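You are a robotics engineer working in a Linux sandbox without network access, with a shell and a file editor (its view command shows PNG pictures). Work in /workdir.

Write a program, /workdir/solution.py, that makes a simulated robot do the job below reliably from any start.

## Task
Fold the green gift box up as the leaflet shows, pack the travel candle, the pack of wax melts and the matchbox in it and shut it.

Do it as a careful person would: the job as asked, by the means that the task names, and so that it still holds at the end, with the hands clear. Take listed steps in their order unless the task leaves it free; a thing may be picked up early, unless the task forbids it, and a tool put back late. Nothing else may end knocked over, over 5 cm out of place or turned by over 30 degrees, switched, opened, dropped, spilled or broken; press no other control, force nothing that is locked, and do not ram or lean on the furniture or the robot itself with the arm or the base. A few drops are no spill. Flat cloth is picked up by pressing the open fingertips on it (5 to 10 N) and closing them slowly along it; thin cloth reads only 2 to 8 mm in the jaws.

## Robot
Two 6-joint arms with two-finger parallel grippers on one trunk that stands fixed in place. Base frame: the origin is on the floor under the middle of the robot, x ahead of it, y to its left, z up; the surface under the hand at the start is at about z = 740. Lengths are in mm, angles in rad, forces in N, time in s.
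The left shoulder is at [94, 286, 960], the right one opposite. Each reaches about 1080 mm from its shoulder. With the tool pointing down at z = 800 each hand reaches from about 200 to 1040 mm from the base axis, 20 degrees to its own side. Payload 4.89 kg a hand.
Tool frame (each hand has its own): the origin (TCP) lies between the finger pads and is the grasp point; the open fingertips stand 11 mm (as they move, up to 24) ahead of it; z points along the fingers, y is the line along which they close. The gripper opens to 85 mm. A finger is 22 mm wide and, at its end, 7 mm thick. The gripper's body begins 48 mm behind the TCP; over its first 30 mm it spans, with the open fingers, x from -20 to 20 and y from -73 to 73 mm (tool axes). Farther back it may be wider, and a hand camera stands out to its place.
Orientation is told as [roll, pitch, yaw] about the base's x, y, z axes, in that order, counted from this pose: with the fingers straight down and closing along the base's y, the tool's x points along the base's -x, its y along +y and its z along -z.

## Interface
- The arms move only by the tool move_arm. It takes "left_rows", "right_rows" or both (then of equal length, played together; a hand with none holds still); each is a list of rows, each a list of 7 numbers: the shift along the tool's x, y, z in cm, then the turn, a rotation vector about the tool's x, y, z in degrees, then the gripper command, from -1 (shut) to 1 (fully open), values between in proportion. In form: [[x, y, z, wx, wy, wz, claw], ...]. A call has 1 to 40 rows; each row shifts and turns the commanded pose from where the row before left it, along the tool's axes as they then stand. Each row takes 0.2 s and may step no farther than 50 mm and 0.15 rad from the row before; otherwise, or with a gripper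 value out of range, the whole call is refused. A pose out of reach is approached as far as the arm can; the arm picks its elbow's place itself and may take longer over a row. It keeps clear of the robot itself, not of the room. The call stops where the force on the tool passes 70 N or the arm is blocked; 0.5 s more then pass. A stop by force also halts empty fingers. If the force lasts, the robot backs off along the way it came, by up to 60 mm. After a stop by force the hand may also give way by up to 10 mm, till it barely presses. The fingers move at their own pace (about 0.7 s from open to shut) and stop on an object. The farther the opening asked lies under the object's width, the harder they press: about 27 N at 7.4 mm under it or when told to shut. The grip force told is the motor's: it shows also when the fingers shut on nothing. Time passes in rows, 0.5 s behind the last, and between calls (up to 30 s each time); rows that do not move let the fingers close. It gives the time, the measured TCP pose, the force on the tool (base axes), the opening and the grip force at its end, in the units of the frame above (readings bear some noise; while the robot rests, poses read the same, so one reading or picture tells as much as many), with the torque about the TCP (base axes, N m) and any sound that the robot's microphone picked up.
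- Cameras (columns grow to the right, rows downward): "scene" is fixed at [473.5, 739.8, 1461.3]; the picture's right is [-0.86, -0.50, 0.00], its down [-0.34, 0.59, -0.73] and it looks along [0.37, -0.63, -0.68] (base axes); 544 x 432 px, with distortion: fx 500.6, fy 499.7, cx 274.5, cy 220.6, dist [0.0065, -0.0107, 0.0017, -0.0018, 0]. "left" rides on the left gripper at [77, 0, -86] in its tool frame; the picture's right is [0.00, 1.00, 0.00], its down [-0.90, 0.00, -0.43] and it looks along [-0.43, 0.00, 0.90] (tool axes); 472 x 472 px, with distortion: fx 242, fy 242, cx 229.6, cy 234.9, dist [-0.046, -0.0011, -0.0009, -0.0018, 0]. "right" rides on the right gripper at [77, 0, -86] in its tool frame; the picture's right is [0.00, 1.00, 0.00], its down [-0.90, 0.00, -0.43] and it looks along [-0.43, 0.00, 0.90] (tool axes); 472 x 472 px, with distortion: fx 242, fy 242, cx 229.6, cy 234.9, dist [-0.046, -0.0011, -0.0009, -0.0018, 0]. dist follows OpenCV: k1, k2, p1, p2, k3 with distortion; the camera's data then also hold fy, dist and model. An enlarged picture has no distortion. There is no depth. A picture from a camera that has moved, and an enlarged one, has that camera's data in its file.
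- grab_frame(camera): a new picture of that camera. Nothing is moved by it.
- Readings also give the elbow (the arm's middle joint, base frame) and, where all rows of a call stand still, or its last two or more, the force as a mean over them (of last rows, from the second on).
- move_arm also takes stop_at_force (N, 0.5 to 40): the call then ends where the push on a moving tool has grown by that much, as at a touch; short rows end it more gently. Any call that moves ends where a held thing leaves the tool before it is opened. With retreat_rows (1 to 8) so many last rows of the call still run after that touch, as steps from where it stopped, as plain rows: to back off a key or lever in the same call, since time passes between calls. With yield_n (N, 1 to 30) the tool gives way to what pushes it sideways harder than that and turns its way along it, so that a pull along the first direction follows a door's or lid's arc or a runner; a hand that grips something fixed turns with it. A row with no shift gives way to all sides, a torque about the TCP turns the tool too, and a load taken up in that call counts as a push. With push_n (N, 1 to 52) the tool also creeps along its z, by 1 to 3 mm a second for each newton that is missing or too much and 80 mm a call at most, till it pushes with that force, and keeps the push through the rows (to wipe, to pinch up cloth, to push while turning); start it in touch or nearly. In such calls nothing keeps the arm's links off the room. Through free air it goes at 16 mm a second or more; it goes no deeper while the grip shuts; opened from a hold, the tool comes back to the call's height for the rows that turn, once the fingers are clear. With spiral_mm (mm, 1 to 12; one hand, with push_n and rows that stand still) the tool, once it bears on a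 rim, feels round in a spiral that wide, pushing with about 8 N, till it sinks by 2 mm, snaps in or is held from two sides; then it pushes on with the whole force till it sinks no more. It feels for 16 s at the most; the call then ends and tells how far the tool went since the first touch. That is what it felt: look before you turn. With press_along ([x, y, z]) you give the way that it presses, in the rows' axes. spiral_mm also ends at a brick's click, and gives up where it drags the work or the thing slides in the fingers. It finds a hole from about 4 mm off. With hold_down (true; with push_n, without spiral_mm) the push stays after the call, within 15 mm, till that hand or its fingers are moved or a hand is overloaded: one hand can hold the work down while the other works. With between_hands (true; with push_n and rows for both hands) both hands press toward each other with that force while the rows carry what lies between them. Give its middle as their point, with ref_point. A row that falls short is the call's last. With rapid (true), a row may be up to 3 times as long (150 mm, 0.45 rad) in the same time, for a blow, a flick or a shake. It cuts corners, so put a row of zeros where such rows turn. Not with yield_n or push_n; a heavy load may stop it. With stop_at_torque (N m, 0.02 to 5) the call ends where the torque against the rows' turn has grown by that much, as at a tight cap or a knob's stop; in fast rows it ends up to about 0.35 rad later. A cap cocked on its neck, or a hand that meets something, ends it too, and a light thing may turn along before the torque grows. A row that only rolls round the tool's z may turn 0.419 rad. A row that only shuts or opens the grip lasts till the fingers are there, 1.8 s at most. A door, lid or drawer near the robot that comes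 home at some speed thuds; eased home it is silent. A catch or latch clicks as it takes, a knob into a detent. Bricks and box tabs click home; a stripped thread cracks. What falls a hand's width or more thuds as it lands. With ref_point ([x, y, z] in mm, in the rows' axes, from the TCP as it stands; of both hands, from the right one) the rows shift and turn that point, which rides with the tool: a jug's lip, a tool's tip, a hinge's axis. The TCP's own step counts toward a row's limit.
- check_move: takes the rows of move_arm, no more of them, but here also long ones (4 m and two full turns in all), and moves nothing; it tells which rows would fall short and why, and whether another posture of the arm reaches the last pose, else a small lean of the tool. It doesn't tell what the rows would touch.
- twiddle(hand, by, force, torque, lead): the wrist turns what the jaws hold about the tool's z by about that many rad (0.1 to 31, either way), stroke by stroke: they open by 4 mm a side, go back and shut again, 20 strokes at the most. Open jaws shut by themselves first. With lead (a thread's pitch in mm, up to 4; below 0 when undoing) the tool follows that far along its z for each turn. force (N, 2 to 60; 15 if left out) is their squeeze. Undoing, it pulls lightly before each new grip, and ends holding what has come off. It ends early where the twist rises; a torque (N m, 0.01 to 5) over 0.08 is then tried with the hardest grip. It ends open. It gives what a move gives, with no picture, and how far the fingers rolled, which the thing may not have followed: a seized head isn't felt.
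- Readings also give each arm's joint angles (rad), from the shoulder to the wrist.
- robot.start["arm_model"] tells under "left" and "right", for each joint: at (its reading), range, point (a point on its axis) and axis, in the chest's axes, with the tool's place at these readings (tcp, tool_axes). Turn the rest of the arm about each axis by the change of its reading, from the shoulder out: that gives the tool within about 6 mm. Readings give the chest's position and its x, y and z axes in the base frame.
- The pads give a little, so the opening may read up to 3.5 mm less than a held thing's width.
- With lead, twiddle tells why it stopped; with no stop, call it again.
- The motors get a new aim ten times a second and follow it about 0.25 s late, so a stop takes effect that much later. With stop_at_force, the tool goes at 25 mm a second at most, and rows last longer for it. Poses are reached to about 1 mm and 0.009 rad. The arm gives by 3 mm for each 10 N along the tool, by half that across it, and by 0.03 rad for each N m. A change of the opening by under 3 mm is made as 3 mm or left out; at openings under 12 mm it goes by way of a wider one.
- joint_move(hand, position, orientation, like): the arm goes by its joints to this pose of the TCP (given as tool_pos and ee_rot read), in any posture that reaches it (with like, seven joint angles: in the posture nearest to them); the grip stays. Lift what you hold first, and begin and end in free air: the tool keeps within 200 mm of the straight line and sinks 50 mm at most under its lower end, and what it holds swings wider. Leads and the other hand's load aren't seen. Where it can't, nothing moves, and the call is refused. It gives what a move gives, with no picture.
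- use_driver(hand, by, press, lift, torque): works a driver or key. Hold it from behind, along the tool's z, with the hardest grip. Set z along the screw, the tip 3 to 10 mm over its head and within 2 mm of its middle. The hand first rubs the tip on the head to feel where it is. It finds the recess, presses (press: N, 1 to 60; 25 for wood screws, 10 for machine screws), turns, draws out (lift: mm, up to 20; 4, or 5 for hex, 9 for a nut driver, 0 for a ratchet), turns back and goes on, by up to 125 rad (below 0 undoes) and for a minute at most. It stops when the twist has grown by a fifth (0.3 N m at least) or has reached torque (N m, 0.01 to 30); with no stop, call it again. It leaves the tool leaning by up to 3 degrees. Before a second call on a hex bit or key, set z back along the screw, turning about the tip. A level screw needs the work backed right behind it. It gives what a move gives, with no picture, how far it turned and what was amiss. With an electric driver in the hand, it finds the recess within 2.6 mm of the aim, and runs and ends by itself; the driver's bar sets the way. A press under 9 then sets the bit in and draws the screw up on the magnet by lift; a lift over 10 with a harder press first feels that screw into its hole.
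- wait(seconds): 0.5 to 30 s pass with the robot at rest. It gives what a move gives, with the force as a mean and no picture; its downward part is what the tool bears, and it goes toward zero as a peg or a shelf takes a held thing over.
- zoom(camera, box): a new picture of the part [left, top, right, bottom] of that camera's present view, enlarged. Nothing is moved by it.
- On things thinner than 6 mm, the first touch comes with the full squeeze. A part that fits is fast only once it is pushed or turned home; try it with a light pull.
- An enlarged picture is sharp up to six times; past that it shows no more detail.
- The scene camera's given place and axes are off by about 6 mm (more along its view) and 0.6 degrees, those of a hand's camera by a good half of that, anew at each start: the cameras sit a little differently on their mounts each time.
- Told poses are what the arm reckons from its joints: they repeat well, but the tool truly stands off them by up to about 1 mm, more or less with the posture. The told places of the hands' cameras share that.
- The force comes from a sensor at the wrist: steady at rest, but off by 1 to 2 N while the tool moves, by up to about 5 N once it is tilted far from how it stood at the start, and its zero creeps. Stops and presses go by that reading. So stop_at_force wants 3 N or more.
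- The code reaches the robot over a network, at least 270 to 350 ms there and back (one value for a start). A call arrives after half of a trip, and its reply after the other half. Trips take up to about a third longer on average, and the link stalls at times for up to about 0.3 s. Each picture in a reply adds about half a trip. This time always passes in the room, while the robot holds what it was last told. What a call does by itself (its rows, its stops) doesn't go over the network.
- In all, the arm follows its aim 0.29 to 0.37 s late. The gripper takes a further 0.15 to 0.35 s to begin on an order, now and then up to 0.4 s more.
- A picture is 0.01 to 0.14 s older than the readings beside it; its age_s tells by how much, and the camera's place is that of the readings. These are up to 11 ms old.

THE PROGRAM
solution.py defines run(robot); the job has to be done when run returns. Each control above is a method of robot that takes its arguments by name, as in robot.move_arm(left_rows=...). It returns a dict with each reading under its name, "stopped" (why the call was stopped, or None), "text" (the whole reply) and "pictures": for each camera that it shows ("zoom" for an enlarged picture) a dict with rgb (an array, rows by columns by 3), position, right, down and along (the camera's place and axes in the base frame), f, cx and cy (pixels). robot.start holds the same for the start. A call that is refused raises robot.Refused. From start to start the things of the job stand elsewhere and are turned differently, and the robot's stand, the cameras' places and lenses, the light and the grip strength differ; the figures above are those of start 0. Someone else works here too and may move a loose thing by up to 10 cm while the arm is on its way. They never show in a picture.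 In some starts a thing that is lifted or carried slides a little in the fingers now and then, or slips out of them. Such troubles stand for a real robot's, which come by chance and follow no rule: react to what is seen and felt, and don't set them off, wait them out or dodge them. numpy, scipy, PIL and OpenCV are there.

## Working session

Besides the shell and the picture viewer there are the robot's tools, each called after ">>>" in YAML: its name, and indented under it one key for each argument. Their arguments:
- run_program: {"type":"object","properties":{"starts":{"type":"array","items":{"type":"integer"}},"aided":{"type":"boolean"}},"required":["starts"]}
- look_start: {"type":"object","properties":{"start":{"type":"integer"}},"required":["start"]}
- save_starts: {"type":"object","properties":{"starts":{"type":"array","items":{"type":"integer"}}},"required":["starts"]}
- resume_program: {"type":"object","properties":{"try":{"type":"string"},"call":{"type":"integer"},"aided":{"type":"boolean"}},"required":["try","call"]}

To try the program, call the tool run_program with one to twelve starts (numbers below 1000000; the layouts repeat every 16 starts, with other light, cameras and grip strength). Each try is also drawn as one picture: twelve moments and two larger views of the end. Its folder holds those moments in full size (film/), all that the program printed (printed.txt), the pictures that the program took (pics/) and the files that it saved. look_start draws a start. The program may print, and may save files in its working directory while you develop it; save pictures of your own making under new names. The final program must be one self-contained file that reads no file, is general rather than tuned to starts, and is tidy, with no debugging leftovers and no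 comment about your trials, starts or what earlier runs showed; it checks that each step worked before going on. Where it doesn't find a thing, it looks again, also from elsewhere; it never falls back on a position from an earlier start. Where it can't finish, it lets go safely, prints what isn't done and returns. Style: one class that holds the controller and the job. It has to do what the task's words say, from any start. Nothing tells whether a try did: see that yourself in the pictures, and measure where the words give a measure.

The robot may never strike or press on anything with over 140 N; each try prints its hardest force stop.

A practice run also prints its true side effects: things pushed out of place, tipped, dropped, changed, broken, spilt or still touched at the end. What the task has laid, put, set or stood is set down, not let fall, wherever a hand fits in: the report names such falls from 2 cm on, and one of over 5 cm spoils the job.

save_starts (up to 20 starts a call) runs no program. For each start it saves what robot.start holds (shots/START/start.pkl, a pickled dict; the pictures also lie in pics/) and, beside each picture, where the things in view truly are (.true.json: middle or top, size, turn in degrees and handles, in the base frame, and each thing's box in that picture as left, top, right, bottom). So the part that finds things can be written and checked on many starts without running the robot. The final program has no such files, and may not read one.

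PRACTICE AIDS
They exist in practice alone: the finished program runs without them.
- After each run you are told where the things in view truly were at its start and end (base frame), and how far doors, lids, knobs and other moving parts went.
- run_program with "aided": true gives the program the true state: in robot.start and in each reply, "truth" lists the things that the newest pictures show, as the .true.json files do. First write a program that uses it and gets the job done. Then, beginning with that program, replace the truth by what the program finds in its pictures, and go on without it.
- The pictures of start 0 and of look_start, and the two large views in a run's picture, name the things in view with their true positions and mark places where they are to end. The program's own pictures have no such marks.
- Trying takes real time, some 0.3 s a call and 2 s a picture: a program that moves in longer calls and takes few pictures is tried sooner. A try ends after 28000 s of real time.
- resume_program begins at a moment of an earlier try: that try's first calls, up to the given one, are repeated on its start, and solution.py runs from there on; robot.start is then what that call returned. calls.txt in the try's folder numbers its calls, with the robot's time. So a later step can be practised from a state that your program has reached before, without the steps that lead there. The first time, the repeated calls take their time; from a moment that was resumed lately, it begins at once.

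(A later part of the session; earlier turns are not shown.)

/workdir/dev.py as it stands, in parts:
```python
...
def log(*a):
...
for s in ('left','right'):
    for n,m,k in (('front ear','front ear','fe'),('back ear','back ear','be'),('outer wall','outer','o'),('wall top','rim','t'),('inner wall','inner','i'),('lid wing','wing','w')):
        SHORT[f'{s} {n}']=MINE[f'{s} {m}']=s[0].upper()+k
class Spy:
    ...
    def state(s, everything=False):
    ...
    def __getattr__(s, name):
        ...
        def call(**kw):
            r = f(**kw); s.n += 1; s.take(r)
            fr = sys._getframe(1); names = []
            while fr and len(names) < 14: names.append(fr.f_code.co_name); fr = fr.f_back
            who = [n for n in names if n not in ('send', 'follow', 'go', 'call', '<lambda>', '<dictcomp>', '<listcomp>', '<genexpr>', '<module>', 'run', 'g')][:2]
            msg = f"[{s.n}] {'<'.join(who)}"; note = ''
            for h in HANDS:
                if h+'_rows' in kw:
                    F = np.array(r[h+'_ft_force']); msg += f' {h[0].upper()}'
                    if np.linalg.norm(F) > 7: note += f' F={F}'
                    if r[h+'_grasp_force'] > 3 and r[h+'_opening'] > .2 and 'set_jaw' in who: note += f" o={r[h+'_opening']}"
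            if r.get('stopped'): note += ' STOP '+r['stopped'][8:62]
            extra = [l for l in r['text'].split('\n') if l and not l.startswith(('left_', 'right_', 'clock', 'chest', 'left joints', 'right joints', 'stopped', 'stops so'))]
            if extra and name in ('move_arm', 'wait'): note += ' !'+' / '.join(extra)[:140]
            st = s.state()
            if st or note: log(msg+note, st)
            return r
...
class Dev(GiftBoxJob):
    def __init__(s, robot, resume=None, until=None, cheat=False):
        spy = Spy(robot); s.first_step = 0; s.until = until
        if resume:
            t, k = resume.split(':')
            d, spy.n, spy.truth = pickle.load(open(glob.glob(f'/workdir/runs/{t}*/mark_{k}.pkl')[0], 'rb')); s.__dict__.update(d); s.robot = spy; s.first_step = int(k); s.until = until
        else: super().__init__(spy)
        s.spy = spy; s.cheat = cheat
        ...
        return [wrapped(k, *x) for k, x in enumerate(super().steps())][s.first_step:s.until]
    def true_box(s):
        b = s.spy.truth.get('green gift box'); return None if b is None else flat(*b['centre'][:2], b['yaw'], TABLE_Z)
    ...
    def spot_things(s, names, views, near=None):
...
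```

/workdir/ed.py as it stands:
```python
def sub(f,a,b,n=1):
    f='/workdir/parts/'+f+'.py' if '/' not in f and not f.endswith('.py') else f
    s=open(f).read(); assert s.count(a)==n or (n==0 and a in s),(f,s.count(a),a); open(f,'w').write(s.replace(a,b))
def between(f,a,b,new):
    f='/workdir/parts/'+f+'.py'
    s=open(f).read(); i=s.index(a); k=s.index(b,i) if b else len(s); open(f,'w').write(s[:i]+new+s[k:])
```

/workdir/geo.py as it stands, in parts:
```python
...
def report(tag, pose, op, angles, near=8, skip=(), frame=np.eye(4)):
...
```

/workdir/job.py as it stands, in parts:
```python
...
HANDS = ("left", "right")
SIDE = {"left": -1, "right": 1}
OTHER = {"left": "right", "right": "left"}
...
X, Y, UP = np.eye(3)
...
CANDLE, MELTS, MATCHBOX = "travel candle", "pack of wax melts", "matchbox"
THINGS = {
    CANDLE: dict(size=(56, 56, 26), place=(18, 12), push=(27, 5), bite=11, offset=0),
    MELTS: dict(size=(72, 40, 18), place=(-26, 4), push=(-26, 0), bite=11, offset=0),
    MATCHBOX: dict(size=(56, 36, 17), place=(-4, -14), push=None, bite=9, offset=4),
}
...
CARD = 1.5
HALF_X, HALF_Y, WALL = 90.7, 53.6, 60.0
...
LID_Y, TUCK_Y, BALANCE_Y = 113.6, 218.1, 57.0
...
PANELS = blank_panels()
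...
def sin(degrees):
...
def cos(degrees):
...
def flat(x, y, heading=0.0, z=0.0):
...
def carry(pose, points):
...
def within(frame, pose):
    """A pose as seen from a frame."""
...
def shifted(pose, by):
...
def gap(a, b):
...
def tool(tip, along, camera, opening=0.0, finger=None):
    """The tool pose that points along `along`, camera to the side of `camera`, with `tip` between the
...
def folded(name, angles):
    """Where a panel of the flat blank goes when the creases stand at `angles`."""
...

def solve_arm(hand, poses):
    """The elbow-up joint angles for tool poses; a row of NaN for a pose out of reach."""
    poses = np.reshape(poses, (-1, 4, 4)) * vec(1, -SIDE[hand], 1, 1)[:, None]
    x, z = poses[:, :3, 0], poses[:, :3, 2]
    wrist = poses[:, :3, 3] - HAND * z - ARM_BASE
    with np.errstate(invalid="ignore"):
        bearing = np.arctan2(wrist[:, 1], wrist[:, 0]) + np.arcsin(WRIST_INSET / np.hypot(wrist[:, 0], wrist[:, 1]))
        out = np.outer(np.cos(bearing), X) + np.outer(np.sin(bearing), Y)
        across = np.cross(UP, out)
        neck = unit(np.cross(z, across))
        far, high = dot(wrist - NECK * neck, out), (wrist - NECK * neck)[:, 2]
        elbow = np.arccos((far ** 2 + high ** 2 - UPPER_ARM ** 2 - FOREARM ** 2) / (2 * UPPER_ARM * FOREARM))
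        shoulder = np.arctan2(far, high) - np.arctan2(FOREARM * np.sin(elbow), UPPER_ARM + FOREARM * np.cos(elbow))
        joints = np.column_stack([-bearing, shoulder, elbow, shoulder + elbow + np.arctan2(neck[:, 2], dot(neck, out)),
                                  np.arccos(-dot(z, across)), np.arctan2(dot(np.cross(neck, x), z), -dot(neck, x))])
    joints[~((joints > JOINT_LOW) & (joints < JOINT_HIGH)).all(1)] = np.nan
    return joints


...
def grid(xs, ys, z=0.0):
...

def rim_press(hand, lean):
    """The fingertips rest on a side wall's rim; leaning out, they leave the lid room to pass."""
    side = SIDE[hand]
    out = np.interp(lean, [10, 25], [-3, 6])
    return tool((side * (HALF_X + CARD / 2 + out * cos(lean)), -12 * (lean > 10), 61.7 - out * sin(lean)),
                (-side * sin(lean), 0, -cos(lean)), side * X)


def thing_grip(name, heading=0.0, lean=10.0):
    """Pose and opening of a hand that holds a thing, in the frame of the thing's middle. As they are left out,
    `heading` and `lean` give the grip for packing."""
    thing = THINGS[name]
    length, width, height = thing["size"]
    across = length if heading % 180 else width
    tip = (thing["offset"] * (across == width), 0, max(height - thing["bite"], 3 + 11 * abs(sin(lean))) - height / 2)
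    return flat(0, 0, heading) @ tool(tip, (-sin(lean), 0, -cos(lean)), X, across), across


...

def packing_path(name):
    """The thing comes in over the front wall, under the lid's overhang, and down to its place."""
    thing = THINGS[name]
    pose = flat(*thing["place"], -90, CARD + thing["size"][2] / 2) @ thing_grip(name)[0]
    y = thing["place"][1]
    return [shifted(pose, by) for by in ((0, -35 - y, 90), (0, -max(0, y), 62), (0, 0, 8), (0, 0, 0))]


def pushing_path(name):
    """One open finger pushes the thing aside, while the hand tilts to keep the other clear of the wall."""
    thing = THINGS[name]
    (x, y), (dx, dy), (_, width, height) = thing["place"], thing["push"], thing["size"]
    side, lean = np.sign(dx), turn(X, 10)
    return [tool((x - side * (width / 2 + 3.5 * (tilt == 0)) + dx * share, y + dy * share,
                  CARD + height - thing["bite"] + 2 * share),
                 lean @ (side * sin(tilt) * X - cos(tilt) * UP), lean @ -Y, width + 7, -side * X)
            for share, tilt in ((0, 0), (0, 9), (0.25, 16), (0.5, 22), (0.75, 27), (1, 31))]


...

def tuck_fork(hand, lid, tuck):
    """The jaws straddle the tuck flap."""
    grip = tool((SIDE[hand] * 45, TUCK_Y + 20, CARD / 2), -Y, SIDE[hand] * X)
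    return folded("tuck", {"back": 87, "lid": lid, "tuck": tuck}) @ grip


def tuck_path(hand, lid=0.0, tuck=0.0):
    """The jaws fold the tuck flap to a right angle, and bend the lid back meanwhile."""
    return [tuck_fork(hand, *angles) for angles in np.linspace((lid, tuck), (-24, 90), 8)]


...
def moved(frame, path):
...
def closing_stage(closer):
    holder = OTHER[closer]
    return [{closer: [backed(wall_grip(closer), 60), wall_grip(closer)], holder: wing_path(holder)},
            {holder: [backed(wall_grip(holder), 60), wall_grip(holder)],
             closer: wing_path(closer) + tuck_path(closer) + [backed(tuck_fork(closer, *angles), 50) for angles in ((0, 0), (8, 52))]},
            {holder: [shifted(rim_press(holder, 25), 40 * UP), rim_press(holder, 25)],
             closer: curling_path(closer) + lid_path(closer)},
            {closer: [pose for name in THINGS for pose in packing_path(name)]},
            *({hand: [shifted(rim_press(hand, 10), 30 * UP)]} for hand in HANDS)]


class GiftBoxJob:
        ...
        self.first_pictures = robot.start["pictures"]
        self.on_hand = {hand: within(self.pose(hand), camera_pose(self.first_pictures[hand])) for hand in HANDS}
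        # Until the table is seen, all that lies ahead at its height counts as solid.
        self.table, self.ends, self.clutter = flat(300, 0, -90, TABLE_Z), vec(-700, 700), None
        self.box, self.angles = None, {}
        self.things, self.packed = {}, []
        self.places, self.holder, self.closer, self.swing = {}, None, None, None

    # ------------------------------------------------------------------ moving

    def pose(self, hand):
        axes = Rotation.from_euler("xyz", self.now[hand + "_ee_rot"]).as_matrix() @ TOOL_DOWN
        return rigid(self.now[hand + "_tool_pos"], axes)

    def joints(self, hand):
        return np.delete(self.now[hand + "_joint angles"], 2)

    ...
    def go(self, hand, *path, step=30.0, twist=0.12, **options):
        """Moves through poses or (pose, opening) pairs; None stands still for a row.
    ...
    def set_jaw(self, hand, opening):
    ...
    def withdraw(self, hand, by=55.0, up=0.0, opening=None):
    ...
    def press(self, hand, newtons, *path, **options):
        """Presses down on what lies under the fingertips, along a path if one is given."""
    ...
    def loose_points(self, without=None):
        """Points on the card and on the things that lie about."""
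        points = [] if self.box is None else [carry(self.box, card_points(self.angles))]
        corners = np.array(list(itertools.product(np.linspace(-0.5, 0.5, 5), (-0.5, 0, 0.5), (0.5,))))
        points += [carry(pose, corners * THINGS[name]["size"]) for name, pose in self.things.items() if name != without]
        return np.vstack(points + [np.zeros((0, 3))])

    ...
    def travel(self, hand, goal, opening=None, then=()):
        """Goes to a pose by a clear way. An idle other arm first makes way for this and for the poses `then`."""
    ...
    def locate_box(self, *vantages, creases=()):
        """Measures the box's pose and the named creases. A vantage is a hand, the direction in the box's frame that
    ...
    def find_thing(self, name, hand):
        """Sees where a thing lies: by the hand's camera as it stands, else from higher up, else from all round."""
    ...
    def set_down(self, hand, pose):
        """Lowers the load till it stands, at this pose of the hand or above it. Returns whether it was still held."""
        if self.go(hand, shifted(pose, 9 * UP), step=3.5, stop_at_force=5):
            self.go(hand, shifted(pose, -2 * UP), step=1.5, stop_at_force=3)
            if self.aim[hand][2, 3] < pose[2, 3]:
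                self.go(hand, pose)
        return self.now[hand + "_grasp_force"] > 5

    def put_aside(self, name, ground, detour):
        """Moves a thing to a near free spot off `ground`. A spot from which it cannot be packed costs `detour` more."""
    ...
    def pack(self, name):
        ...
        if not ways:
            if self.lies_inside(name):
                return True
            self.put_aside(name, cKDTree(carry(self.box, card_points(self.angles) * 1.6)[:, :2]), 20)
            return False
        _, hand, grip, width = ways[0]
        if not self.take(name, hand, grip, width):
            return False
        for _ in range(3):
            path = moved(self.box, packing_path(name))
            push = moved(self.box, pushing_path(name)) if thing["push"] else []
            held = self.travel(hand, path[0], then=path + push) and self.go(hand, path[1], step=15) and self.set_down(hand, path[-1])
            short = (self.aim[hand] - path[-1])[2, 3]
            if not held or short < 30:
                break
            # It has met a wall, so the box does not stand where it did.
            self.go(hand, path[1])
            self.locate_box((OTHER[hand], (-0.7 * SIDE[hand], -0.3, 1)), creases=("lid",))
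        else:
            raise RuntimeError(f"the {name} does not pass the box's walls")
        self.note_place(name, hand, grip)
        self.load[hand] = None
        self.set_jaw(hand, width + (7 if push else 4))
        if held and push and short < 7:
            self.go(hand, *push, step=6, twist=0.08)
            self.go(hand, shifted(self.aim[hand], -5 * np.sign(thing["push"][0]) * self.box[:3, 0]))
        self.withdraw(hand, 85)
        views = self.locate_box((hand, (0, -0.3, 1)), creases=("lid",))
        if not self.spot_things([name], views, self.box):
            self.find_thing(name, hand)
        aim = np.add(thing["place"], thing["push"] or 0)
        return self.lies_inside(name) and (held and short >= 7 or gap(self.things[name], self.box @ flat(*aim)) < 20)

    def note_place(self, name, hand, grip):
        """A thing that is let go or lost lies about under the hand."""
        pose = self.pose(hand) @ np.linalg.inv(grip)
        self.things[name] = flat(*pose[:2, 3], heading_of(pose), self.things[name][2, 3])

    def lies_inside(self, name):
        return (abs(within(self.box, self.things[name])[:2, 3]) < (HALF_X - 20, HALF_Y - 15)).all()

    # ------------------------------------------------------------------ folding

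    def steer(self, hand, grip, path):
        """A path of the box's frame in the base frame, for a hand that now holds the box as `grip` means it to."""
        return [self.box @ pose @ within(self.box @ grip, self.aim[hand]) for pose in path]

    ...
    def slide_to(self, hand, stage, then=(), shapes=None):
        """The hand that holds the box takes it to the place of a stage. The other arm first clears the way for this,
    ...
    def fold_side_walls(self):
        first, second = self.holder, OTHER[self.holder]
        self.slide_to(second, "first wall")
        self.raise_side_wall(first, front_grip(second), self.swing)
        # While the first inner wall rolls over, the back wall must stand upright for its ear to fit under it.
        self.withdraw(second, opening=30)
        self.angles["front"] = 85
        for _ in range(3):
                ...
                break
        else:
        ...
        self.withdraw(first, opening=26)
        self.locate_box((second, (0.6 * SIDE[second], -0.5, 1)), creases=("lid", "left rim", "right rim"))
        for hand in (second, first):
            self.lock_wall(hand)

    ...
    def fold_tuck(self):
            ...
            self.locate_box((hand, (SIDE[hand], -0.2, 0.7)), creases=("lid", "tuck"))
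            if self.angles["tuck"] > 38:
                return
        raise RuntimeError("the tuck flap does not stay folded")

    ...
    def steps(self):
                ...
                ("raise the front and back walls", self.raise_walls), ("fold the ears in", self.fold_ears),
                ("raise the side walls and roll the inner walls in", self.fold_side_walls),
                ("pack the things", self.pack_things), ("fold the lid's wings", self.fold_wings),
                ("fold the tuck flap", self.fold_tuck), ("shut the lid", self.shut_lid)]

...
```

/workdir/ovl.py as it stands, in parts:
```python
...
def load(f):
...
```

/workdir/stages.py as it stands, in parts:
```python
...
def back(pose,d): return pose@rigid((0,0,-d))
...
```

View /tmp/a.png

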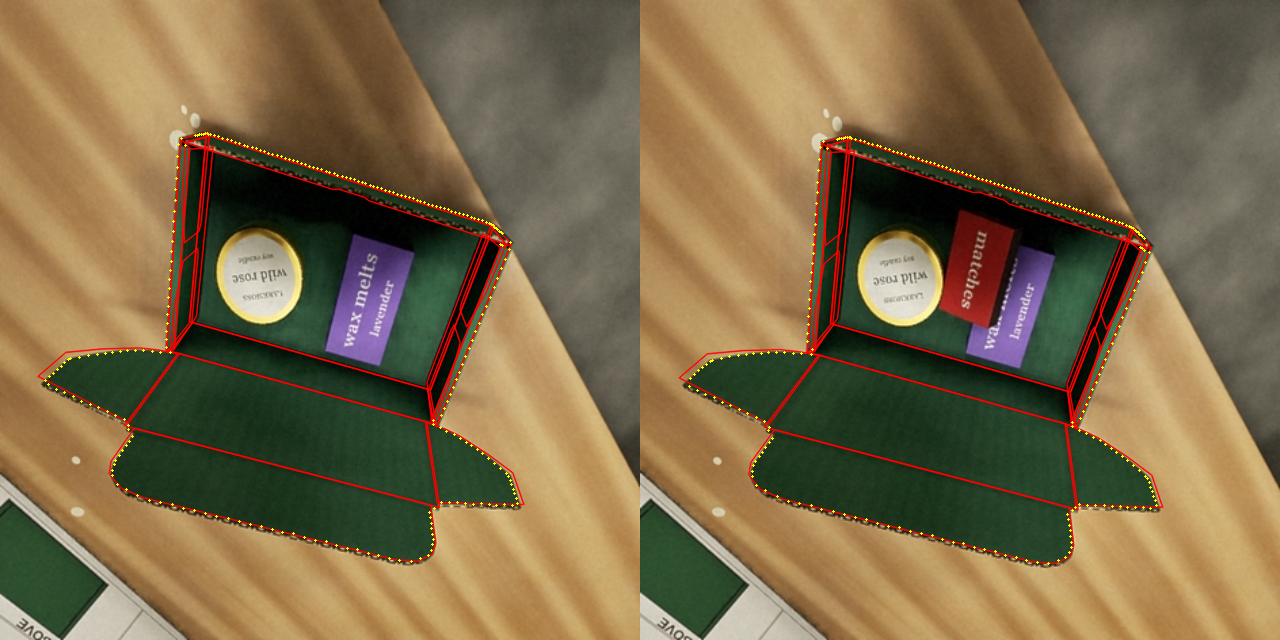

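```bash
cd /workdir
python3 - <<'E'
from ed import *
sub('dev.py',"    def true_box(s):","""    def resync(s, box=True):
        s.now = s.spy.start; s.aim = {h: s.pose(h) for h in HANDS}; s.jaw = {h: min(85., s.now[h+'_opening']) for h in HANDS}
        if box: s.box = s.true_box()
    def true_box(s):""")
E
python3 - <<'E'
import sys; sys.path.insert(0,'/workdir')
from geo import *
A={f'{h} {p}':90 for h in HANDS for p in ('outer','rim','inner','front ear','back ear')}; A.update(front=90,back=90)
for along in (0,-12,-20):
  for fwd in (0,10,15):
    for out in (0,5):
      p=tool((87.5,along,61.7),(-sin(out),sin(fwd),-1),X)
      for w in (0,12):
        report(f'along {along} fwd {fwd} out {out} wing {w}',p,0,{**A,'right wing':w,'lid':2},near=14,skip=[n for n in PANELS if 'wing' not in n and n not in('lid','tuck','back')])
E
cat > solution.py <<'E'
import sys; sys.path.insert(0,'/workdir')
from dev import *
def run(robot):
    j=Dev(robot,resume='040_start5:5'); j.spy.n=193; j.resync(); j.busy=set()
    for hand,lean,x in (('left',0,87.5),('right',10,88.5)):
        side=SIDE[hand]
        rim=j.box@tool((side*x,-20,61.7),(-side*sin(lean),0,-1),side*X)
        j.travel(hand,shifted(rim,25*UP),0,then=[rim]); j.go(hand,shifted(rim,4*UP))
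        for n in (5,8,11,14,17,20,23):
            c=j.clicks; j.press(hand,n,*[None]*6); log(hand,n,'h %.1f'%(j.pose(hand)-rim)[2,3],[(k,j.spy.truth[hand[0].upper()+k]['now']) for k in 'oti'])
            if j.clicks>c: break
        j.withdraw(hand,0,35); log(j.spy.state(True))
E
```

```text
along 0 fwd 0 out 0 wing 0 lid:link -7 | tuck:palm 5 | right wing:link -6
along 0 fwd 0 out 0 wing 12 lid:link -7 | tuck:palm 5 | right wing:link -6
along 0 fwd 0 out 5 wing 0 lid:link -6 | tuck:palm 5 | right wing:link -7
along 0 fwd 0 out 5 wing 12 lid:link -6 | tuck:palm 5 | right wing:link -7
along 0 fwd 10 out 0 wing 0 lid:link 2 | tuck:link 3 | right wing:link 2
along 0 fwd 10 out 0 wing 12 lid:link 2 | tuck:link 3 | right wing:link 1
along 0 fwd 10 out 5 wing 0 lid:link 2 | tuck:link 3 | right wing:link 2
along 0 fwd 10 out 5 wing 12 lid:link 2 | tuck:link 3 | right wing:link 0
along 0 fwd 15 out 0 wing 0 lid:link 10 | tuck:link 10 | right wing:link 11
along 0 fwd 15 out 0 wing 12 lid:link 10 | tuck:link 10 | right wing:link 9
along 0 fwd 15 out 5 wing 0 lid:link 11 | tuck:link 11 | right wing:link 11
along 0 fwd 15 out 5 wing 12 lid:link 11 | tuck:link 11 | right wing:link 8
along -12 fwd 0 out 0 wing 0 lid:link -2 | tuck:link 7 | right wing:link -2
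along -12 fwd 0 out 0 wing 12 lid:link -2 | tuck:link 7 | right wing:link -5
along -12 fwd 0 out 5 wing 0 lid:link -2 | tuck:link 6 | right wing:link -2
along -12 fwd 0 out 5 wing 12 lid:link -2 | tuck:link 6 | right wing:link -6
along -12 fwd 10 out 0 wing 0 
along -12 fwd 10 out 0 wing 12 right wing:link 11
along -12 fwd 10 out 5 wing 0 
along -12 fwd 10 out 5 wing 12 right wing:link 10
along -12 fwd 15 out 0 wing 0 
along -12 fwd 15 out 0 wing 12 
along -12 fwd 15 out 5 wing 0 
along -12 fwd 15 out 5 wing 12 
along -20 fwd 0 out 0 wing 0 lid:link 6 | tuck:link 12 | right wing:link 6
along -20 fwd 0 out 0 wing 12 lid:link 6 | tuck:link 12 | right wing:link 1
along -20 fwd 0 out 5 wing 0 lid:link 6 | tuck:link 11 | right wing:link 6
along -20 fwd 0 out 5 wing 12 lid:link 6 | tuck:link 11 | right wing:link -0
along -20 fwd 10 out 0 wing 0 
along -20 fwd 10 out 0 wing 12 
along -20 fwd 10 out 5 wing 0 
along -20 fwd 10 out 5 wing 12 
along -20 fwd 15 out 0 wing 0 
along -20 fwd 15 out 0 wing 12 
along -20 fwd 15 out 5 wing 0 
along -20 fwd 15 out 5 wing 12 
```

>>> resume_program:
  try: "040_start5"
  call: 193
  aided: true

```text
start 5: the program ran to its end; ended at 613 s after 11 calls; force stops 0; side effects: gift box flap is still touched; picture: runs/041_start5/film.png
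truly, at the start (base frame, mm): green gift box middle [749.0, 281.0, 741.0], turned -94.0 degrees; travel candle middle [907.0, 508.0, 753.0], turned 93.0 degrees; green gift box inside top [753.0, 280.0, 742.0], turned -94.0 degrees; pack of wax melts middle [716.0, -69.0, 749.0], turned -159.0 degrees; matchbox middle [705.0, -183.0, 748.0], turned 72.0 degrees; green gift box left front ear middle [675.0, 398.0, 741.0], turned to -0.0 degrees (shut 90.0, open 0.0); green gift box left inner wall middle [761.0, 465.0, 741.0], turned to 0.0 degrees (shut 90.0, open 0.0); green gift box left wall top middle [759.0, 434.0, 741.0], turned to 0.0 degrees (shut 90.0, open 0.0); green gift box left outer wall middle [757.0, 401.0, 741.0], turned to -0.0 degrees (shut 90.0, open 0.0); green gift box right inner wall middle [736.0, 96.0, 741.0], turned to 0.0 degrees (shut 90.0, open 0.0); green gift box front wall middle [666.0, 286.0, 741.0], turned to 0.0 degrees (shut 90.0, open 0.0); green gift box right wall top middle [739.0, 128.0, 741.0], turned to 0.0 degrees (shut 90.0, open 0.0); green gift box left back ear middle [838.0, 387.0, 741.0], turned to 0.0 degrees (shut 90.0, open 0.0); green gift box right front ear middle [660.0, 175.0, 741.0], turned to -0.0 degrees (shut 90.0, open 0.0); green gift box right outer wall middle [741.0, 160.0, 741.0], turned to -0.0 degrees (shut 90.0, open 0.0); green gift box back wall middle [832.0, 275.0, 741.0], turned to -0.0 degrees (shut 90.0, open 0.0)
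truly, at the end (base frame, mm): green gift box middle [699.0, 210.0, 741.0], turned -91.0 degrees; travel candle middle [934.0, 535.0, 753.0], turned 93.0 degrees; green gift box inside top [703.0, 210.0, 742.0], turned -91.0 degrees; pack of wax melts middle [811.0, -65.0, 749.0], turned -158.0 degrees; matchbox middle [705.0, -183.0, 748.0], turned 72.0 degrees; green gift box right wall top middle [696.0, 121.0, 801.0], turned to 87.5 degrees (shut 90.0, open 0.0); green gift box left wall top middle [701.0, 299.0, 801.0], turned to 88.2 degrees (shut 90.0, open 0.0); green gift box left lid wing middle [758.0, 313.0, 855.0], turned to 0.2 degrees (shut 90.0, open 0.0); green gift box right lid wing middle [754.0, 104.0, 854.0], turned to -0.9 degrees (shut 90.0, open 0.0); green gift box right inner wall middle [697.0, 124.0, 772.0], turned to 91.8 degrees (shut 90.0, open 0.0); green gift box right outer wall middle [696.0, 119.0, 771.0], turned to 89.6 degrees (shut 90.0, open 0.0); green gift box left inner wall middle [701.0, 296.0, 772.0], turned to 91.1 degrees (shut 90.0, open 0.0); green gift box left outer wall middle [701.0, 301.0, 771.0], turned to 89.5 degrees (shut 90.0, open 0.0); green gift box right front ear middle [666.0, 122.0, 770.0], turned to 89.7 degrees (shut 90.0, open 0.0); green gift box right back ear middle [727.0, 121.0, 770.0], turned to 89.8 degrees (shut 90.0, open 0.0); green gift box left front ear middle [670.0, 299.0, 770.0], turned to 89.5 degrees (shut 90.0, open 0.0)
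truly, parts that move: green gift box left front ear turns from 90 (shut) to 0 (open) degrees: -0 at the start, -1.9 to 155.3 on the way, 89.5 at the end; green gift box left inner wall turns from 90 (shut) to 0 (open) degrees: 0 at the start, 0 to 102.1 on the way, 91.1 at the end; green gift box left wall top turns from 90 (shut) to 0 (open) degrees: 0 at the start, 0 to 91.6 on the way, 88.2 at the end; green gift box left outer wall turns from 90 (shut) to 0 (open) degrees: -0 at the start, -1.3 to 90.6 on the way, 89.5 at the end; green gift box right inner wall turns from 90 (shut) to 0 (open) degrees: 0 at the start, 0 to 105.7 on the way, 91.8 at the end; green gift box front wall turns from 90 (shut) to 0 (open) degrees: 0 at the start, -16.6 to 139.1 on the way, 86.6 at the end; green gift box right wall top turns from 90 (shut) to 0 (open) degrees: 0 at the start, 0 to 96.6 on the way, 87.5 at the end; green gift box left back ear turns from 90 (shut) to 0 (open) degrees: 0 at the start, 0 to 162.4 on the way, 89.5 at the end
```

```bash
cd /workdir; ./lg 60 200
```

```text
[194] travel<_run_code L B=87 F=83 Lbe=90 Lfe=90 Li=99 Lo=90 Lt=81 Rt=80 box@697,209,741,-90,0 matchbox@705,-183,748,72,0 melts@811,-65,749,-158,0 candle@934,535,753,93,0
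[196] press<_run_code L Li=94 Lt=85
left 5 h 0.6 [('o', 89.5), ('t', 85.1), ('i', 94.2)]
[197] press<_run_code L F=[-1.7 -0.2  7.9] !heard: click, click Li=91 Lt=88
left 8 h 0.3 [('o', 89.5), ('t', 88.2), ('i', 91.1)]
[198] withdraw<_run_code L F=87
B=87 F=87 Lbe=89 Lfe=89 Li=91 Lo=90 Lt=88 Rt=80
[199] travel<_run_code R Rbe=90 Rfe=90 Ri=99 Ro=90
[201] press<_run_code R Ri=96 Rt=84
right 5 h 0.8 [('o', 89.7), ('t', 83.6), ('i', 95.7)]
[202] press<_run_code R F=[-2.1 -0.8  7.3] 
right 8 h 0.6 [('o', 90.2), ('t', 86.0), ('i', 93.3)]
[203] press<_run_code R F=[-2.3 -1.4 10.6] !heard: click, click Ri=92 Rt=88
right 11 h 0.2 [('o', 90.4), ('t', 87.5), ('i', 91.8)]
Lfe=90 Li=91 Lo=90 Lt=88 Rbe=90 Rfe=90 Ri=92 Ro=90 Rt=88
```

```bash
cd /workdir; python3 - <<'E'
from ed import *
between('b_paths','def rim_press','def thing_grip(','''def rim_press(hand):
    """The fingertips rest on a side wall's rim, over the inner wall."""
    side = SIDE[hand]
    return tool((side * (HALF_X - 3.2), -16, 62.5), (0, sin(8), -cos(8)), side * X)


def rim_hold(hand):
    """The fingertips rest on a side wall's outer edge and lean out, which leaves the lid room to pass."""
    side = SIDE[hand]
    return tool((side * (HALF_X + 6.2), -12, 59.2), (-side * sin(25), 0, -cos(25)), side * X)


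''')
sub('b_paths','[shifted(rim_press(holder, 25), 40 * UP), rim_press(holder, 25)]','[shifted(rim_hold(holder), 40 * UP), rim_hold(holder)]')
sub('b_paths','rim_press(hand, 10)','rim_press(hand)')
sub('g_fold','rim_press(holder, 25)','rim_hold(holder)')
between('b_paths','def tuck_fork','def tuck_path','''def tuck_fork(hand, lid, tuck):
    """The jaws straddle the tuck flap. Towards the end they reach its crease, where they push the lid back."""
    spot = (SIDE[hand] * 45, TUCK_Y + np.interp(tuck, [0, 90], [20, 7]), CARD / 2)
    slope = max(27, 93 - lid - tuck)
    return tool(carry(folded("tuck", {"back": 87, "lid": lid, "tuck": tuck}), spot), (0, cos(slope), -sin(slope)), SIDE[hand] * X)


''')
between('b_paths','def packing_path','def pushing_path','''def packing_path(name, place=None):
    """The thing comes in over the front wall, under the lid's overhang, and down to its place."""
    x, y = place or THINGS[name]["place"]
    pose = flat(x, y, -90, CARD + THINGS[name]["size"][2] / 2) @ thing_grip(name)[0]
    return [shifted(pose, by) for by in ((0, -35 - y, 90), (0, -max(0, y), 62), (0, 0, 8), (0, 0, 0))]


''')
between('g_fold','''        self.locate_box((second, (0.6 * SIDE[second], -0.5, 1)), creases=("lid", "left rim"''','    # -----------','''
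    def lock_walls(self):
        """Presses each rim harder and harder, till the two tabs of each inner wall have clicked into the floor."""
        first, second = self.holder, OTHER[self.holder]
        for attempt in range(3):
            self.locate_box((first if attempt else second, (0, -0.6, 1)), creases=("lid", "left rim", "right rim"))
            if self.clicks >= 4 or attempt == 2:
                break
            heights = [self.press_rim(hand, range(9, 19 + 6 * attempt, 3)) for hand in (second, first) if self.clicks < 4]
        if self.clicks < 4 and max(np.abs(heights)) > 3:
            raise RuntimeError("a side wall does not lock")
        self.angles.update({"front": 89, "left rim": 90, "right rim": 90})

    def press_rim(self, hand, forces):
        """Returns how much higher than on a finished wall the fingertips ended."""
        rim, clicks = self.box @ rim_press(hand), self.clicks
        self.travel(hand, shifted(rim, 25 * UP), 0, then=[rim])
        self.go(hand, shifted(rim, 4 * UP))
        for newtons in forces:
            self.press(hand, newtons, *[None] * 6)
            if self.clicks >= min(4, clicks + 2):
                break
        height = (self.pose(hand) - rim)[2, 3]
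        self.withdraw(hand, 45)
        return height

''')
sub('g_fold','''        first, second = self.holder, OTHER[self.holder]
        self.slide_to(second, "first wall")''','''        first, second = self.holder, OTHER[self.holder]
        self.clicks = 0
        self.slide_to(second, "first wall")''')
sub('z_run','''("raise the side walls and roll the inner walls in", self.fold_side_walls),
                ("pack the things", self.pack_things), ("fold the lid's wings", self.fold_wings),
                ("fold the tuck flap", self.fold_tuck), ("shut the lid", self.shut_lid)]''','''("raise the side walls and roll the inner walls in", self.fold_side_walls), ("lock the side walls", self.lock_walls),
                ("pack the things", self.pack_things), ("fold the lid's wings", self.fold_wings),
                ("fold the tuck flap", self.fold_tuck), ("shut the lid", self.shut_lid)]''')
sub('g_fold','''            if self.angles["tuck"] > 38:
                return
        raise RuntimeError("the tuck flap does not stay folded")''','''            if self.angles["tuck"] > 44:
                break
        if self.angles["tuck"] < 36:
            raise RuntimeError("the tuck flap does not stay folded")''')
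between('f_things','''        for _ in range(3):
            path = moved(self.box, packing_path(name))''','    def note_place','''        for _ in range(3):
            path = moved(self.box, packing_path(name, None if thing["push"] else self.free_place(name)))
            push = moved(self.box, pushing_path(name)) if thing["push"] else []
            held = self.travel(hand, path[0], then=path + push) and self.go(hand, path[1], step=15) and self.set_down(hand, path[-1])
            short = (self.aim[hand] - path[-1])[2, 3]
            if not held or short < 30:
                break
            # It has met a wall, so the box does not stand where it did.
            self.go(hand, path[1])
            self.locate_box((OTHER[hand], (-0.7 * SIDE[hand], -0.3, 1)), creases=("lid",))
        else:
            raise RuntimeError(f"the {name} does not pass the box's walls")
        self.note_place(name, hand, grip)
        self.load[hand] = None
        self.set_jaw(hand, width + (7 if push else 4))
        if push and gap(self.aim[hand], path[-1]) < 12 and self.go(hand, push[0], step=3, stop_at_force=4):
            self.go(hand, *push[1:], step=6, twist=0.08)
            self.go(hand, shifted(self.aim[hand], -5 * np.sign(thing["push"][0]) * self.box[:3, 0]))
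        self.withdraw(hand, 85)
        views = self.locate_box((hand, (0, -0.3, 1)), creases=("lid",))
        if not self.spot_things([name], views, self.box):
            self.find_thing(name, hand)
        return self.lies_inside(name)

    def free_place(self, name):
        """Where the thing and the fingers beside it have room among the packed things; else on the last of them."""
        (length, width, _), planned = THINGS[name]["size"], THINGS[name]["place"]
        taken = np.vstack([carry(within(self.box, self.things[other]), top_points(other))[:, :2] for other in self.packed])
        parts = [((0, 0), (width / 2, length / 2)), ((0, -THINGS[name]["offset"]), (width / 2 + 8, 12))]

        def room(place):
            return min((abs(taken - place - offset) - reach).max(1).min() for offset, reach in parts)

        best = max(itertools.product(range(-28, 29), range(-14, 13, 2)),
                   key=lambda place: min(2.5, room(place)) - np.hypot(*np.subtract(place, planned)) / 30)
        return best if room(best) > -1 else tuple(np.clip(within(self.box, self.things[self.packed[-1]])[:2, 3], (-28, -14), (28, 12)))

''')
sub('f_things','''        return self.now[hand + "_grasp_force"] > 5

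    def put_aside''','''        return self.now[hand + "_opening"] > self.jaw[hand] + 1.2

    def put_aside''')
sub('a_head','''def solve_arm''','''def top_points(name):
    """Points all over a thing's top, in the frame of its middle."""
    points = grid(np.linspace(-0.5, 0.5, 11), np.linspace(-0.5, 0.5, 11), 0.5).reshape(-1, 3)
    if name == CANDLE:
        points[:, :2] *= 0.5 / np.maximum(0.5, np.hypot(*points[:, :2].T))[:, None]
    return points * THINGS[name]["size"]


def solve_arm''')
sub('c_move','''        corners = np.array(list(itertools.product(np.linspace(-0.5, 0.5, 5), (-0.5, 0, 0.5), (0.5,))))
        points += [carry(pose, corners * THINGS[name]["size"]) for name, pose in self.things.items() if name != without]''','''        points += [carry(pose, top_points(name)) for name, pose in self.things.items() if name != without]''')
sub('dev.py','''if r[h+'_grasp_force'] > 3 and r[h+'_opening'] > .2 and 'set_jaw' in who: note += f" o={r[h+'_opening']}"''','''if (r[h+'_grasp_force'] > 3 and r[h+'_opening'] > .2 and 'set_jaw' in who) or 'set_down' in who: note += f" o={r[h+'_opening']}/{r[h+'_grasp_force']:.0f}N"''')
E
./build; sed -n 1,200p fake.py; python3 fake.py 0 5 8 14 2>&1 | tail
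```

```text
"""kinematic dry run without vision:  python3 fake.py starts..."""
import sys, os, pickle, json, time, traceback
from job import *
np.set_printoptions(precision=1, suppress=True, linewidth=200)
def where(skip=('call', 'send', 'go', '<module>', 'move_arm', 'follow','where')):
    fr = sys._getframe(1); names = []
    while fr: names.append(f'{fr.f_code.co_name}:{fr.f_lineno}'); fr = fr.f_back
    return [n for n in names if n.split(':')[0] not in skip][:4]
class Fake:
    class Refused(Exception): pass
    def __init__(s, n):
        s.start = pickle.load(open(f'/workdir/shots/{n}/start.pkl', 'rb')); s.T = {}
        for c in ('scene', 'left', 'right'):
            for t in json.load(open(f'/workdir/shots/{n}/pics/000_{c}.true.json'))['things']: s.T[t['name']] = t
        k = GiftBoxJob(s); s.cmd = {h: k.pose(h) for h in HANDS}; s.q = {h: k.joints(h) for h in HANDS}; s.op = dict(k.jaw); s.n = s.t = s.pics = 0
    def reply(s, text=''):
        s.n += 1; s.t += .9
        r = dict(s.start, stopped=None, text=text)
        for h in HANDS:
            r[h+'_tool_pos'] = s.cmd[h][:3, 3].tolist(); r[h+'_ee_rot'] = Rotation.from_matrix(s.cmd[h][:3, :3]@TOOL_DOWN).as_euler('xyz').tolist()
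            r[h+'_joint angles'] = np.insert(s.q[h], 2, 0).tolist(); r[h+'_opening'] = s.op[h]; r[h+'_grasp_force'] = 20
        return r
    def move_arm(s, **kw):
        rows = {h: kw[h+'_rows'] for h in HANDS if h+'_rows' in kw}; bad = {}; j = s.job
        for i in range(len(next(iter(rows.values())))):
            s.t += .2
            for h, R in rows.items():
                r = np.array(R[i]); assert np.linalg.norm(r[:3]) <= 5.0 and np.linalg.norm(r[3:6]) <= 8.59, r
                s.cmd[h] = s.cmd[h]@rigid(r[:3]*10, Rotation.from_rotvec(np.radians(r[3:6])).as_matrix()); s.op[h] = (r[6]+1)*42.5
                q = solve_arm(h, s.cmd[h])[0]
                if np.isnan(q).any(): bad.setdefault(h+' unreachable', (i, s.cmd[h][:3, 3].round(), s.q[h].round(2))); continue
                if np.abs(q-s.q[h]).max() > .6: bad.setdefault(h+' jump', (i, s.q[h].round(1), q.round(1)))
                s.q[h] = q
            B = {h: place_arm(h, s.q[h], s.op[h])[1] for h in HANDS}
            for h in rows:
                c = j.room(B[h][:, :30])[0]
                if c < min(-2, bad.get(h+' room', (9,))[0]): bad[h+' room'] = (round(c), i)
                for name, p in j.things.items():
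                    if name not in j.packed and name != j.load[h] and name != getattr(j, 'taking', None):
                        c = room_between(B[h], np.r_[p[:3, 3], 28])[0]
                        if c < min(0, bad.get(h+name, (9,))[0]): bad[h+name] = (round(c), i)
            d = min(room_between(B['left'][:, :34], B['right'][:, :30])[0], room_between(B['left'][:, :30], B['right'][:, :34])[0])
            if d < min(0, bad.get('arms', (99,))[0]): bad['arms'] = (round(d), i)
        if bad: print('  ', s.n+1, where(), bad)
        r = s.reply('heard: click' if 'push_n' in kw else '')
        if 'push_n' in kw:
            for h in rows: s.cmd[h][2, 3] -= 5
        return r
    def wait(s, seconds): s.t += seconds; return s.reply()
    def grab_frame(s, camera): s.pics += 1; return dict(s.reply(), pictures=s.start['pictures'])
    def zoom(s, camera, box): s.pics += 1; return dict(s.reply(), pictures={'zoom': s.start['pictures'][camera]})
class Dry(GiftBoxJob):
    def __init__(s, r):
        super().__init__(r); r.job = s; s.v0 = [GiftBoxJob.view(s, c, p) for c, p in r.start['pictures'].items()]; s.done = set()
    def view(s, c, p=None): return s.v0[0]
    def once(s, k): return k not in s.done and not s.done.add(k)
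    def find_table(s, v): return GiftBoxJob.find_table(s, s.v0) if s.once('t') else True
    def find_blank(s, v): t = s.robot.T['green gift box']; return flat(*t['centre'][:2], t['yaw'], TABLE_Z)
    def find_edge(s, v): return True
    def find_clutter(s, v):
        m = s.ends[1]-600; s.clutter = cKDTree([(m+x, y) for x in range(-220, 221, 10) for y in range(450, 640, 10)]+[(m-520, 560), (m+520, 560)])
    def spot_things(s, names, views, near=None):
        for n in names:
            t = s.robot.T[n]; s.things.setdefault(n, flat(*t['centre'][:2], t['yaw'], TABLE_Z+THINGS[n]['size'][2]/2))
            if near is s.box and near is not None: s.things[n] = s.box@flat(*np.add(THINGS[n]['place'], THINGS[n]['push'] or 0), -90, 12)
        return True
    def search_box(s, v, c): return s.box, s.angles
    def fit_box(s, v, box, angles, c, cams):
        if len(v) < 2: print('   no view', where())
        return box, dict(angles), 1
    def holds(s, *a): return True
    def take(s, name, hand, *a):
        s.taking = name; r = super().take(name, hand, *a); print(f'   take {name.split()[-1]} {hand} lean {np.degrees(np.arccos(-a[0][2,2])):.0f} w{a[1]}', r, end='' if r else '\n'); return r
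    def steps(s):
        def wrapped(what, f):
            def g():
                t = time.time(); f(); V and print(f'  {what}: call {s.robot.n} t={s.robot.t:.0f} cpu {time.time()-t:.0f}')
            return what, g
        return [wrapped(*x) for x in super().steps()]
V = '-v' in sys.argv
if __name__ == '__main__':
    for n in [int(a) for a in sys.argv[1:] if a != '-v']:
        f = Fake(n); j = Dry(f); t = time.time(); print('==', n)
        try:
            for what, step in j.steps(): step()
            j.stand_clear()
        except Exception as e: print('   FAIL', repr(e), [f'{x.name}:{x.lineno}' for x in traceback.extract_tb(e.__traceback__)][-5:])
        print('   end', j.holder, j.closer, f.n, 'calls', f.pics, 'pics', round(f.t), 's; cpu', round(time.time()-t))
   end right left 308 calls 53 pics 751 s; cpu 7
== 5
   take candle left lean 0 w56 True   take candle left lean 0 w56 True   take candle left lean 0 w56 True   take candle left lean 0 w56 True   take candle left lean 0 w56 True   take candle left lean 0 w56 True   take candle left lean 0 w56 True   FAIL RuntimeError('the travel candle cannot be picked up') ['<module>:85', 'g:77', 'take_blank:1465', 'clear_ground:1215', 'put_aside:1313']
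   end right left 97 calls 17 pics 153 s; cpu 3
== 8
   take candle left lean 25 w56 True   take candle left lean 12 w56 True   take candle left lean 12 w56 True   take candle left lean 12 w56 True   take candle left lean 12 w56 True   take candle left lean 12 w56 True   take candle left lean 12 w56 True   FAIL RuntimeError('the travel candle cannot be picked up') ['<module>:85', 'g:77', 'take_blank:1465', 'clear_ground:1215', 'put_aside:1313']
   end right left 97 calls 17 pics 158 s; cpu 4
== 14
   take matchbox right lean 0 w36 True   take matchbox right lean 0 w36 True   take matchbox right lean 0 w36 True   take matchbox right lean 0 w36 True   take matchbox right lean 0 w36 True   take matchbox right lean 0 w36 True   take matchbox right lean 0 w36 True   FAIL RuntimeError('the matchbox cannot be picked up') ['<module>:85', 'g:77', 'take_blank:1465', 'clear_ground:1215', 'put_aside:1313']
   end right right 97 calls 17 pics 158 s; cpu 6
```

```bash
cd /workdir; python3 - <<'E'
from ed import *
sub('f_things','''return self.now[hand + "_opening"] > self.jaw[hand] + 1.2''','''return self.now[hand + "_grasp_force"] > 5 or self.now[hand + "_opening"] > self.jaw[hand] + 1.2''')
sub('fake.py',"'heard: click' if","'heard: click, click' if")
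E
./build; python3 fake.py 0 1 2 3 4 5 6 7 8 9 10 11 12 13 14 15 2>&1 | sed 's/   take [a-z]* [a-z]* lean [0-9]* w[0-9]* True//g' | cut -c1-200
cat > solution.py <<'E'
import sys; sys.path.insert(0,'/workdir')
from dev import *
def run(robot):
    j=Dev(robot,resume='040_start14:5'); j.first_step=6; j.run()
E
```

```text
== 0
   end right left 295 calls 51 pics 828 s; cpu 8
== 1
   end right left 327 calls 56 pics 899 s; cpu 9
== 2
   end left left 304 calls 52 pics 849 s; cpu 10
== 3
   end left left 329 calls 58 pics 907 s; cpu 11
== 4
   end right left 307 calls 52 pics 853 s; cpu 9
== 5
   end right left 295 calls 51 pics 824 s; cpu 9
== 6
   3 ['travel:728', 'look:818', 'roam:1086', 'survey:1156'] {'right room': (-124, 0)}
   end right left 307 calls 52 pics 860 s; cpu 11
== 7
   end right left 327 calls 55 pics 892 s; cpu 9
== 8
   end right left 308 calls 52 pics 858 s; cpu 10
== 9
   end left left 318 calls 57 pics 887 s; cpu 9
== 10
   end right left 295 calls 51 pics 820 s; cpu 8
== 11
   end right left 307 calls 52 pics 856 s; cpu 8
== 12
   end right left 294 calls 51 pics 826 s; cpu 8
== 13
   end right right 330 calls 58 pics 908 s; cpu 14
== 14
   end right right 321 calls 56 pics 879 s; cpu 11
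== 15
   end right left 291 calls 52 pics 828 s; cpu 7
```

>>> resume_program:
  try: "040_start14"
  call: 235
  aided: true

```text
start 14: the program ran to its end; ended at 987 s after 117 calls; force stops 0; side effects: none; picture: runs/042_start14/film.png
truly, at the start (base frame, mm): green gift box middle [760.0, -353.0, 741.0], turned -86.0 degrees; travel candle middle [986.0, -86.0, 753.0], turned -27.0 degrees; green gift box inside top [764.0, -353.0, 742.0], turned -86.0 degrees; pack of wax melts middle [638.0, -646.0, 749.0], turned -127.0 degrees; matchbox middle [565.0, -361.0, 748.0], turned 120.0 degrees; green gift box right front ear middle [686.0, -470.0, 741.0], turned to -0.0 degrees (shut 90.0, open 0.0); green gift box front wall middle [677.0, -359.0, 741.0], turned to 0.0 degrees (shut 90.0, open 0.0); green gift box right inner wall middle [773.0, -538.0, 741.0], turned to 0.0 degrees (shut 90.0, open 0.0); green gift box left inner wall middle [747.0, -168.0, 741.0], turned to 0.0 degrees (shut 90.0, open 0.0); green gift box right wall top middle [770.0, -506.0, 741.0], turned to 0.0 degrees (shut 90.0, open 0.0); green gift box right outer wall middle [768.0, -474.0, 741.0], turned to -0.0 degrees (shut 90.0, open 0.0); green gift box left front ear middle [670.0, -247.0, 741.0], turned to -0.0 degrees (shut 90.0, open 0.0); green gift box left wall top middle [749.0, -200.0, 741.0], turned to 0.0 degrees (shut 90.0, open 0.0); green gift box left outer wall middle [751.0, -232.0, 741.0], turned to -0.0 degrees (shut 90.0, open 0.0)
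truly, at the end (base frame, mm): green gift box middle [566.0, -413.0, 741.0], turned -99.0 degrees; travel candle middle [568.0, -463.0, 755.0], turned -72.0 degrees; green gift box inside top [570.0, -414.0, 742.0], turned -99.0 degrees; matchbox middle [554.0, -407.0, 750.0], turned 171.0 degrees; green gift box left wall top middle [579.0, -326.0, 801.0], turned to 88.8 degrees (shut 90.0, open 0.0); green gift box left lid wing middle [578.0, -332.0, 777.0], turned to 91.3 degrees (shut 90.0, open 0.0); green gift box left outer wall middle [580.0, -324.0, 771.0], turned to 89.6 degrees (shut 90.0, open 0.0); green gift box left inner wall middle [579.0, -328.0, 772.0], turned to 91.5 degrees (shut 90.0, open 0.0); green gift box left front ear middle [549.0, -321.0, 770.0], turned to 89.8 degrees (shut 90.0, open 0.0); green gift box left back ear middle [608.0, -331.0, 769.0], turned to 89.8 degrees (shut 90.0, open 0.0); green gift box lid middle [566.0, -413.0, 799.0], turned to 91.0 degrees (shut 90.0, open 0.0); green gift box right wall top middle [552.0, -501.0, 801.0], turned to 88.5 degrees (shut 90.0, open 0.0); green gift box tuck flap middle [514.0, -405.0, 770.0], turned to 88.6 degrees (shut 90.0, open 0.0); green gift box front wall middle [512.0, -405.0, 771.0], turned to 89.3 degrees (shut 90.0, open 0.0); green gift box back wall middle [618.0, -422.0, 771.0], turned to 91.1 degrees (shut 90.0, open 0.0); green gift box right lid wing middle [552.0, -496.0, 777.0], turned to 88.5 degrees (shut 90.0, open 0.0)
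truly, parts that move: green gift box right front ear turns from 90 (shut) to 0 (open) degrees: -0 at the start, -3.5 to 154.9 on the way, 89.7 at the end; green gift box front wall turns from 90 (shut) to 0 (open) degrees: 0 at the start, -15.6 to 140.7 on the way, 89.3 at the end; green gift box right inner wall turns from 90 (shut) to 0 (open) degrees: 0 at the start, 0 to 106.1 on the way, 91.6 at the end; green gift box left inner wall turns from 90 (shut) to 0 (open) degrees: 0 at the start, 0 to 106.7 on the way, 91.5 at the end; green gift box right wall top turns from 90 (shut) to 0 (open) degrees: 0 at the start, 0 to 101.2 on the way, 88.5 at the end; green gift box right outer wall turns from 90 (shut) to 0 (open) degrees: -0 at the start, -0.4 to 90.5 on the way, 89.6 at the end; green gift box left front ear turns from 90 (shut) to 0 (open) degrees: -0 at the start, -3.5 to 154.9 on the way, 89.8 at the end; green gift box left wall top turns from 90 (shut) to 0 (open) degrees: 0 at the start, 0 to 97.1 on the way, 88.8 at the end
The box is folded, packed and shut.
```

```bash
cd /workdir; ./lg 90 170 | tail -62
```

```text
[238] travel<take R Lbe=90 Li=91 Lo=90 pillar candle@1315,-325,800,135,0
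   spot[239] True candle [2.6 1. ]
[242] set_jaw<take R o=56.3/20N 
[243] take<put_aside R candle@986,-86,788,-27,0
[244] travel<put_aside R candle@962,-115,788,-27,0
[245] set_down<put_aside R o=56.3/21N candle@961,-115,762,-27,0
[246] set_down<put_aside R o=56.3/21N STOP in row 8 (right hand): the force on the tool changed b candle@961,-116,753,-27,0
[248] withdraw<let_go R Lfe=90
   spot[250] True candle [-0.9  0.5]
[253] set_jaw<take R o=56.3/6N 
[254] take<pack R candle@961,-116,788,-27,0
[255] travel<pack R candle@525,-426,845,-66,0
[257] pack<pack_things R candle@558,-429,817,-66,0
[258] set_down<pack R o=56.3/6N candle@570,-431,764,-66,0
[259] set_down<pack R o=56.3/6N STOP in row 8 (right hand): the force on the tool changed b candle@570,-431,755,-66,0
[260] set_down<pack R o=56.3/6N 
[263] pack<pack_things R candle@565,-457,755,-76,0
   fit[268] 2v q=0.88 err 0.2,1.0,0.4 LID -0/-0
   spot[268] True candle [0.7 0.5]
[269] travel<take R leaflet@944,-643,873,-140,0 pillar candle@672,-983,795,135,0
   spot[270] True melts [-0.7 -0.3] -0
[273] set_jaw<take R o=39.5/6N 
[274] take<pack R melts@631,-737,784,-128,0
[275] travel<pack R melts@535,-381,840,172,0
[276] pack<pack_things R melts@570,-386,812,172,0
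[277] set_down<pack R o=39.5/6N melts@573,-386,759,172,0
[278] set_down<pack R o=39.5/6N STOP in row 8 (right hand): the force on the tool changed b melts@574,-386,751,172,0
[281] pack<pack_things R melts@577,-361,751,171,0
   fit[286] 2v q=0.85 err -0.4,1.0,0.1 LID -1/-0
   spot[286] True melts [1.3 0.2] 0
   spot[288] True matchbox [0.3 0.8] 0
[291] set_jaw<take R o=36.0/21N 
[292] take<pack R matchbox@384,-559,783,121,0
[293] travel<pack R matchbox@531,-401,840,171,0
[294] pack<pack_things R matchbox@552,-404,812,171,0
[295] set_down<pack R o=36.0/21N matchbox@552,-405,758,171,0
[296] set_down<pack R o=36.0/20N STOP in row 4 (right hand): the force on the tool changed b 
[297] set_jaw<pack R matchbox@552,-405,750,171,0 melts@578,-358,751,169,0 candle@567,-461,755,-72,0
   fit[301] 2v q=0.86 err 0.1,0.9,0.2 LID -0/-0
   spot[301] True matchbox [1.6 0.2] -0
=== 7 fold the lid's wings: call 301 t=808
[304] set_jaw<grip_card R o=6.6/21N 
[306] sweep<fold_wings L Lw=155
[308] sweep<fold_wings L Lw=91
   fit[312] 2v q=0.92 err 1.1,-1.4,0.2 Lw 97/nan LID -4/-2 TUCK 5/nan
[315] set_jaw<grip_card L o=6.6/22N 
[319] sweep<fold_wings R Rw=152
[321] sweep<fold_wings R Rw=89
   fit[325] 2v q=0.80 err 0.1,0.3,0.6 Rw 91/nan LID -2/-1 TUCK 2/nan
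=== 8 fold the tuck flap: call 325 t=896
[328] set_jaw<fold_tuck R LID=-5
[329] fold_tuck<_run_code R B=85 LID=-20 TUCK=88
[331] fold_tuck<_run_code R B=91 LID=2 TUCK=53
[332] set_jaw<withdraw R LID=-3
   fit[336] 2v q=0.92 err -0.4,0.9,-0.6 LID -1/-3 TUCK 51/52
=== 9 shut the lid: call 336 t=932
[341] shut_lid<_run_code L STOP in row 5 (left hand): the force on the tool changed by 
[342] press<shut_lid L F=[-4.2  4.3 17.5] 
[344] shut_lid<_run_code R LID=54 TUCK=122
[345] shut_lid<_run_code R LID=86 TUCK=94 melts@580,-361,751,168,0
[346] press<shut_lid R LID=91 TUCK=88
   fit[351] 2v q=0.84 err 0.5,-0.4,-0.3 LID 90/91 TUCK 90/88
```

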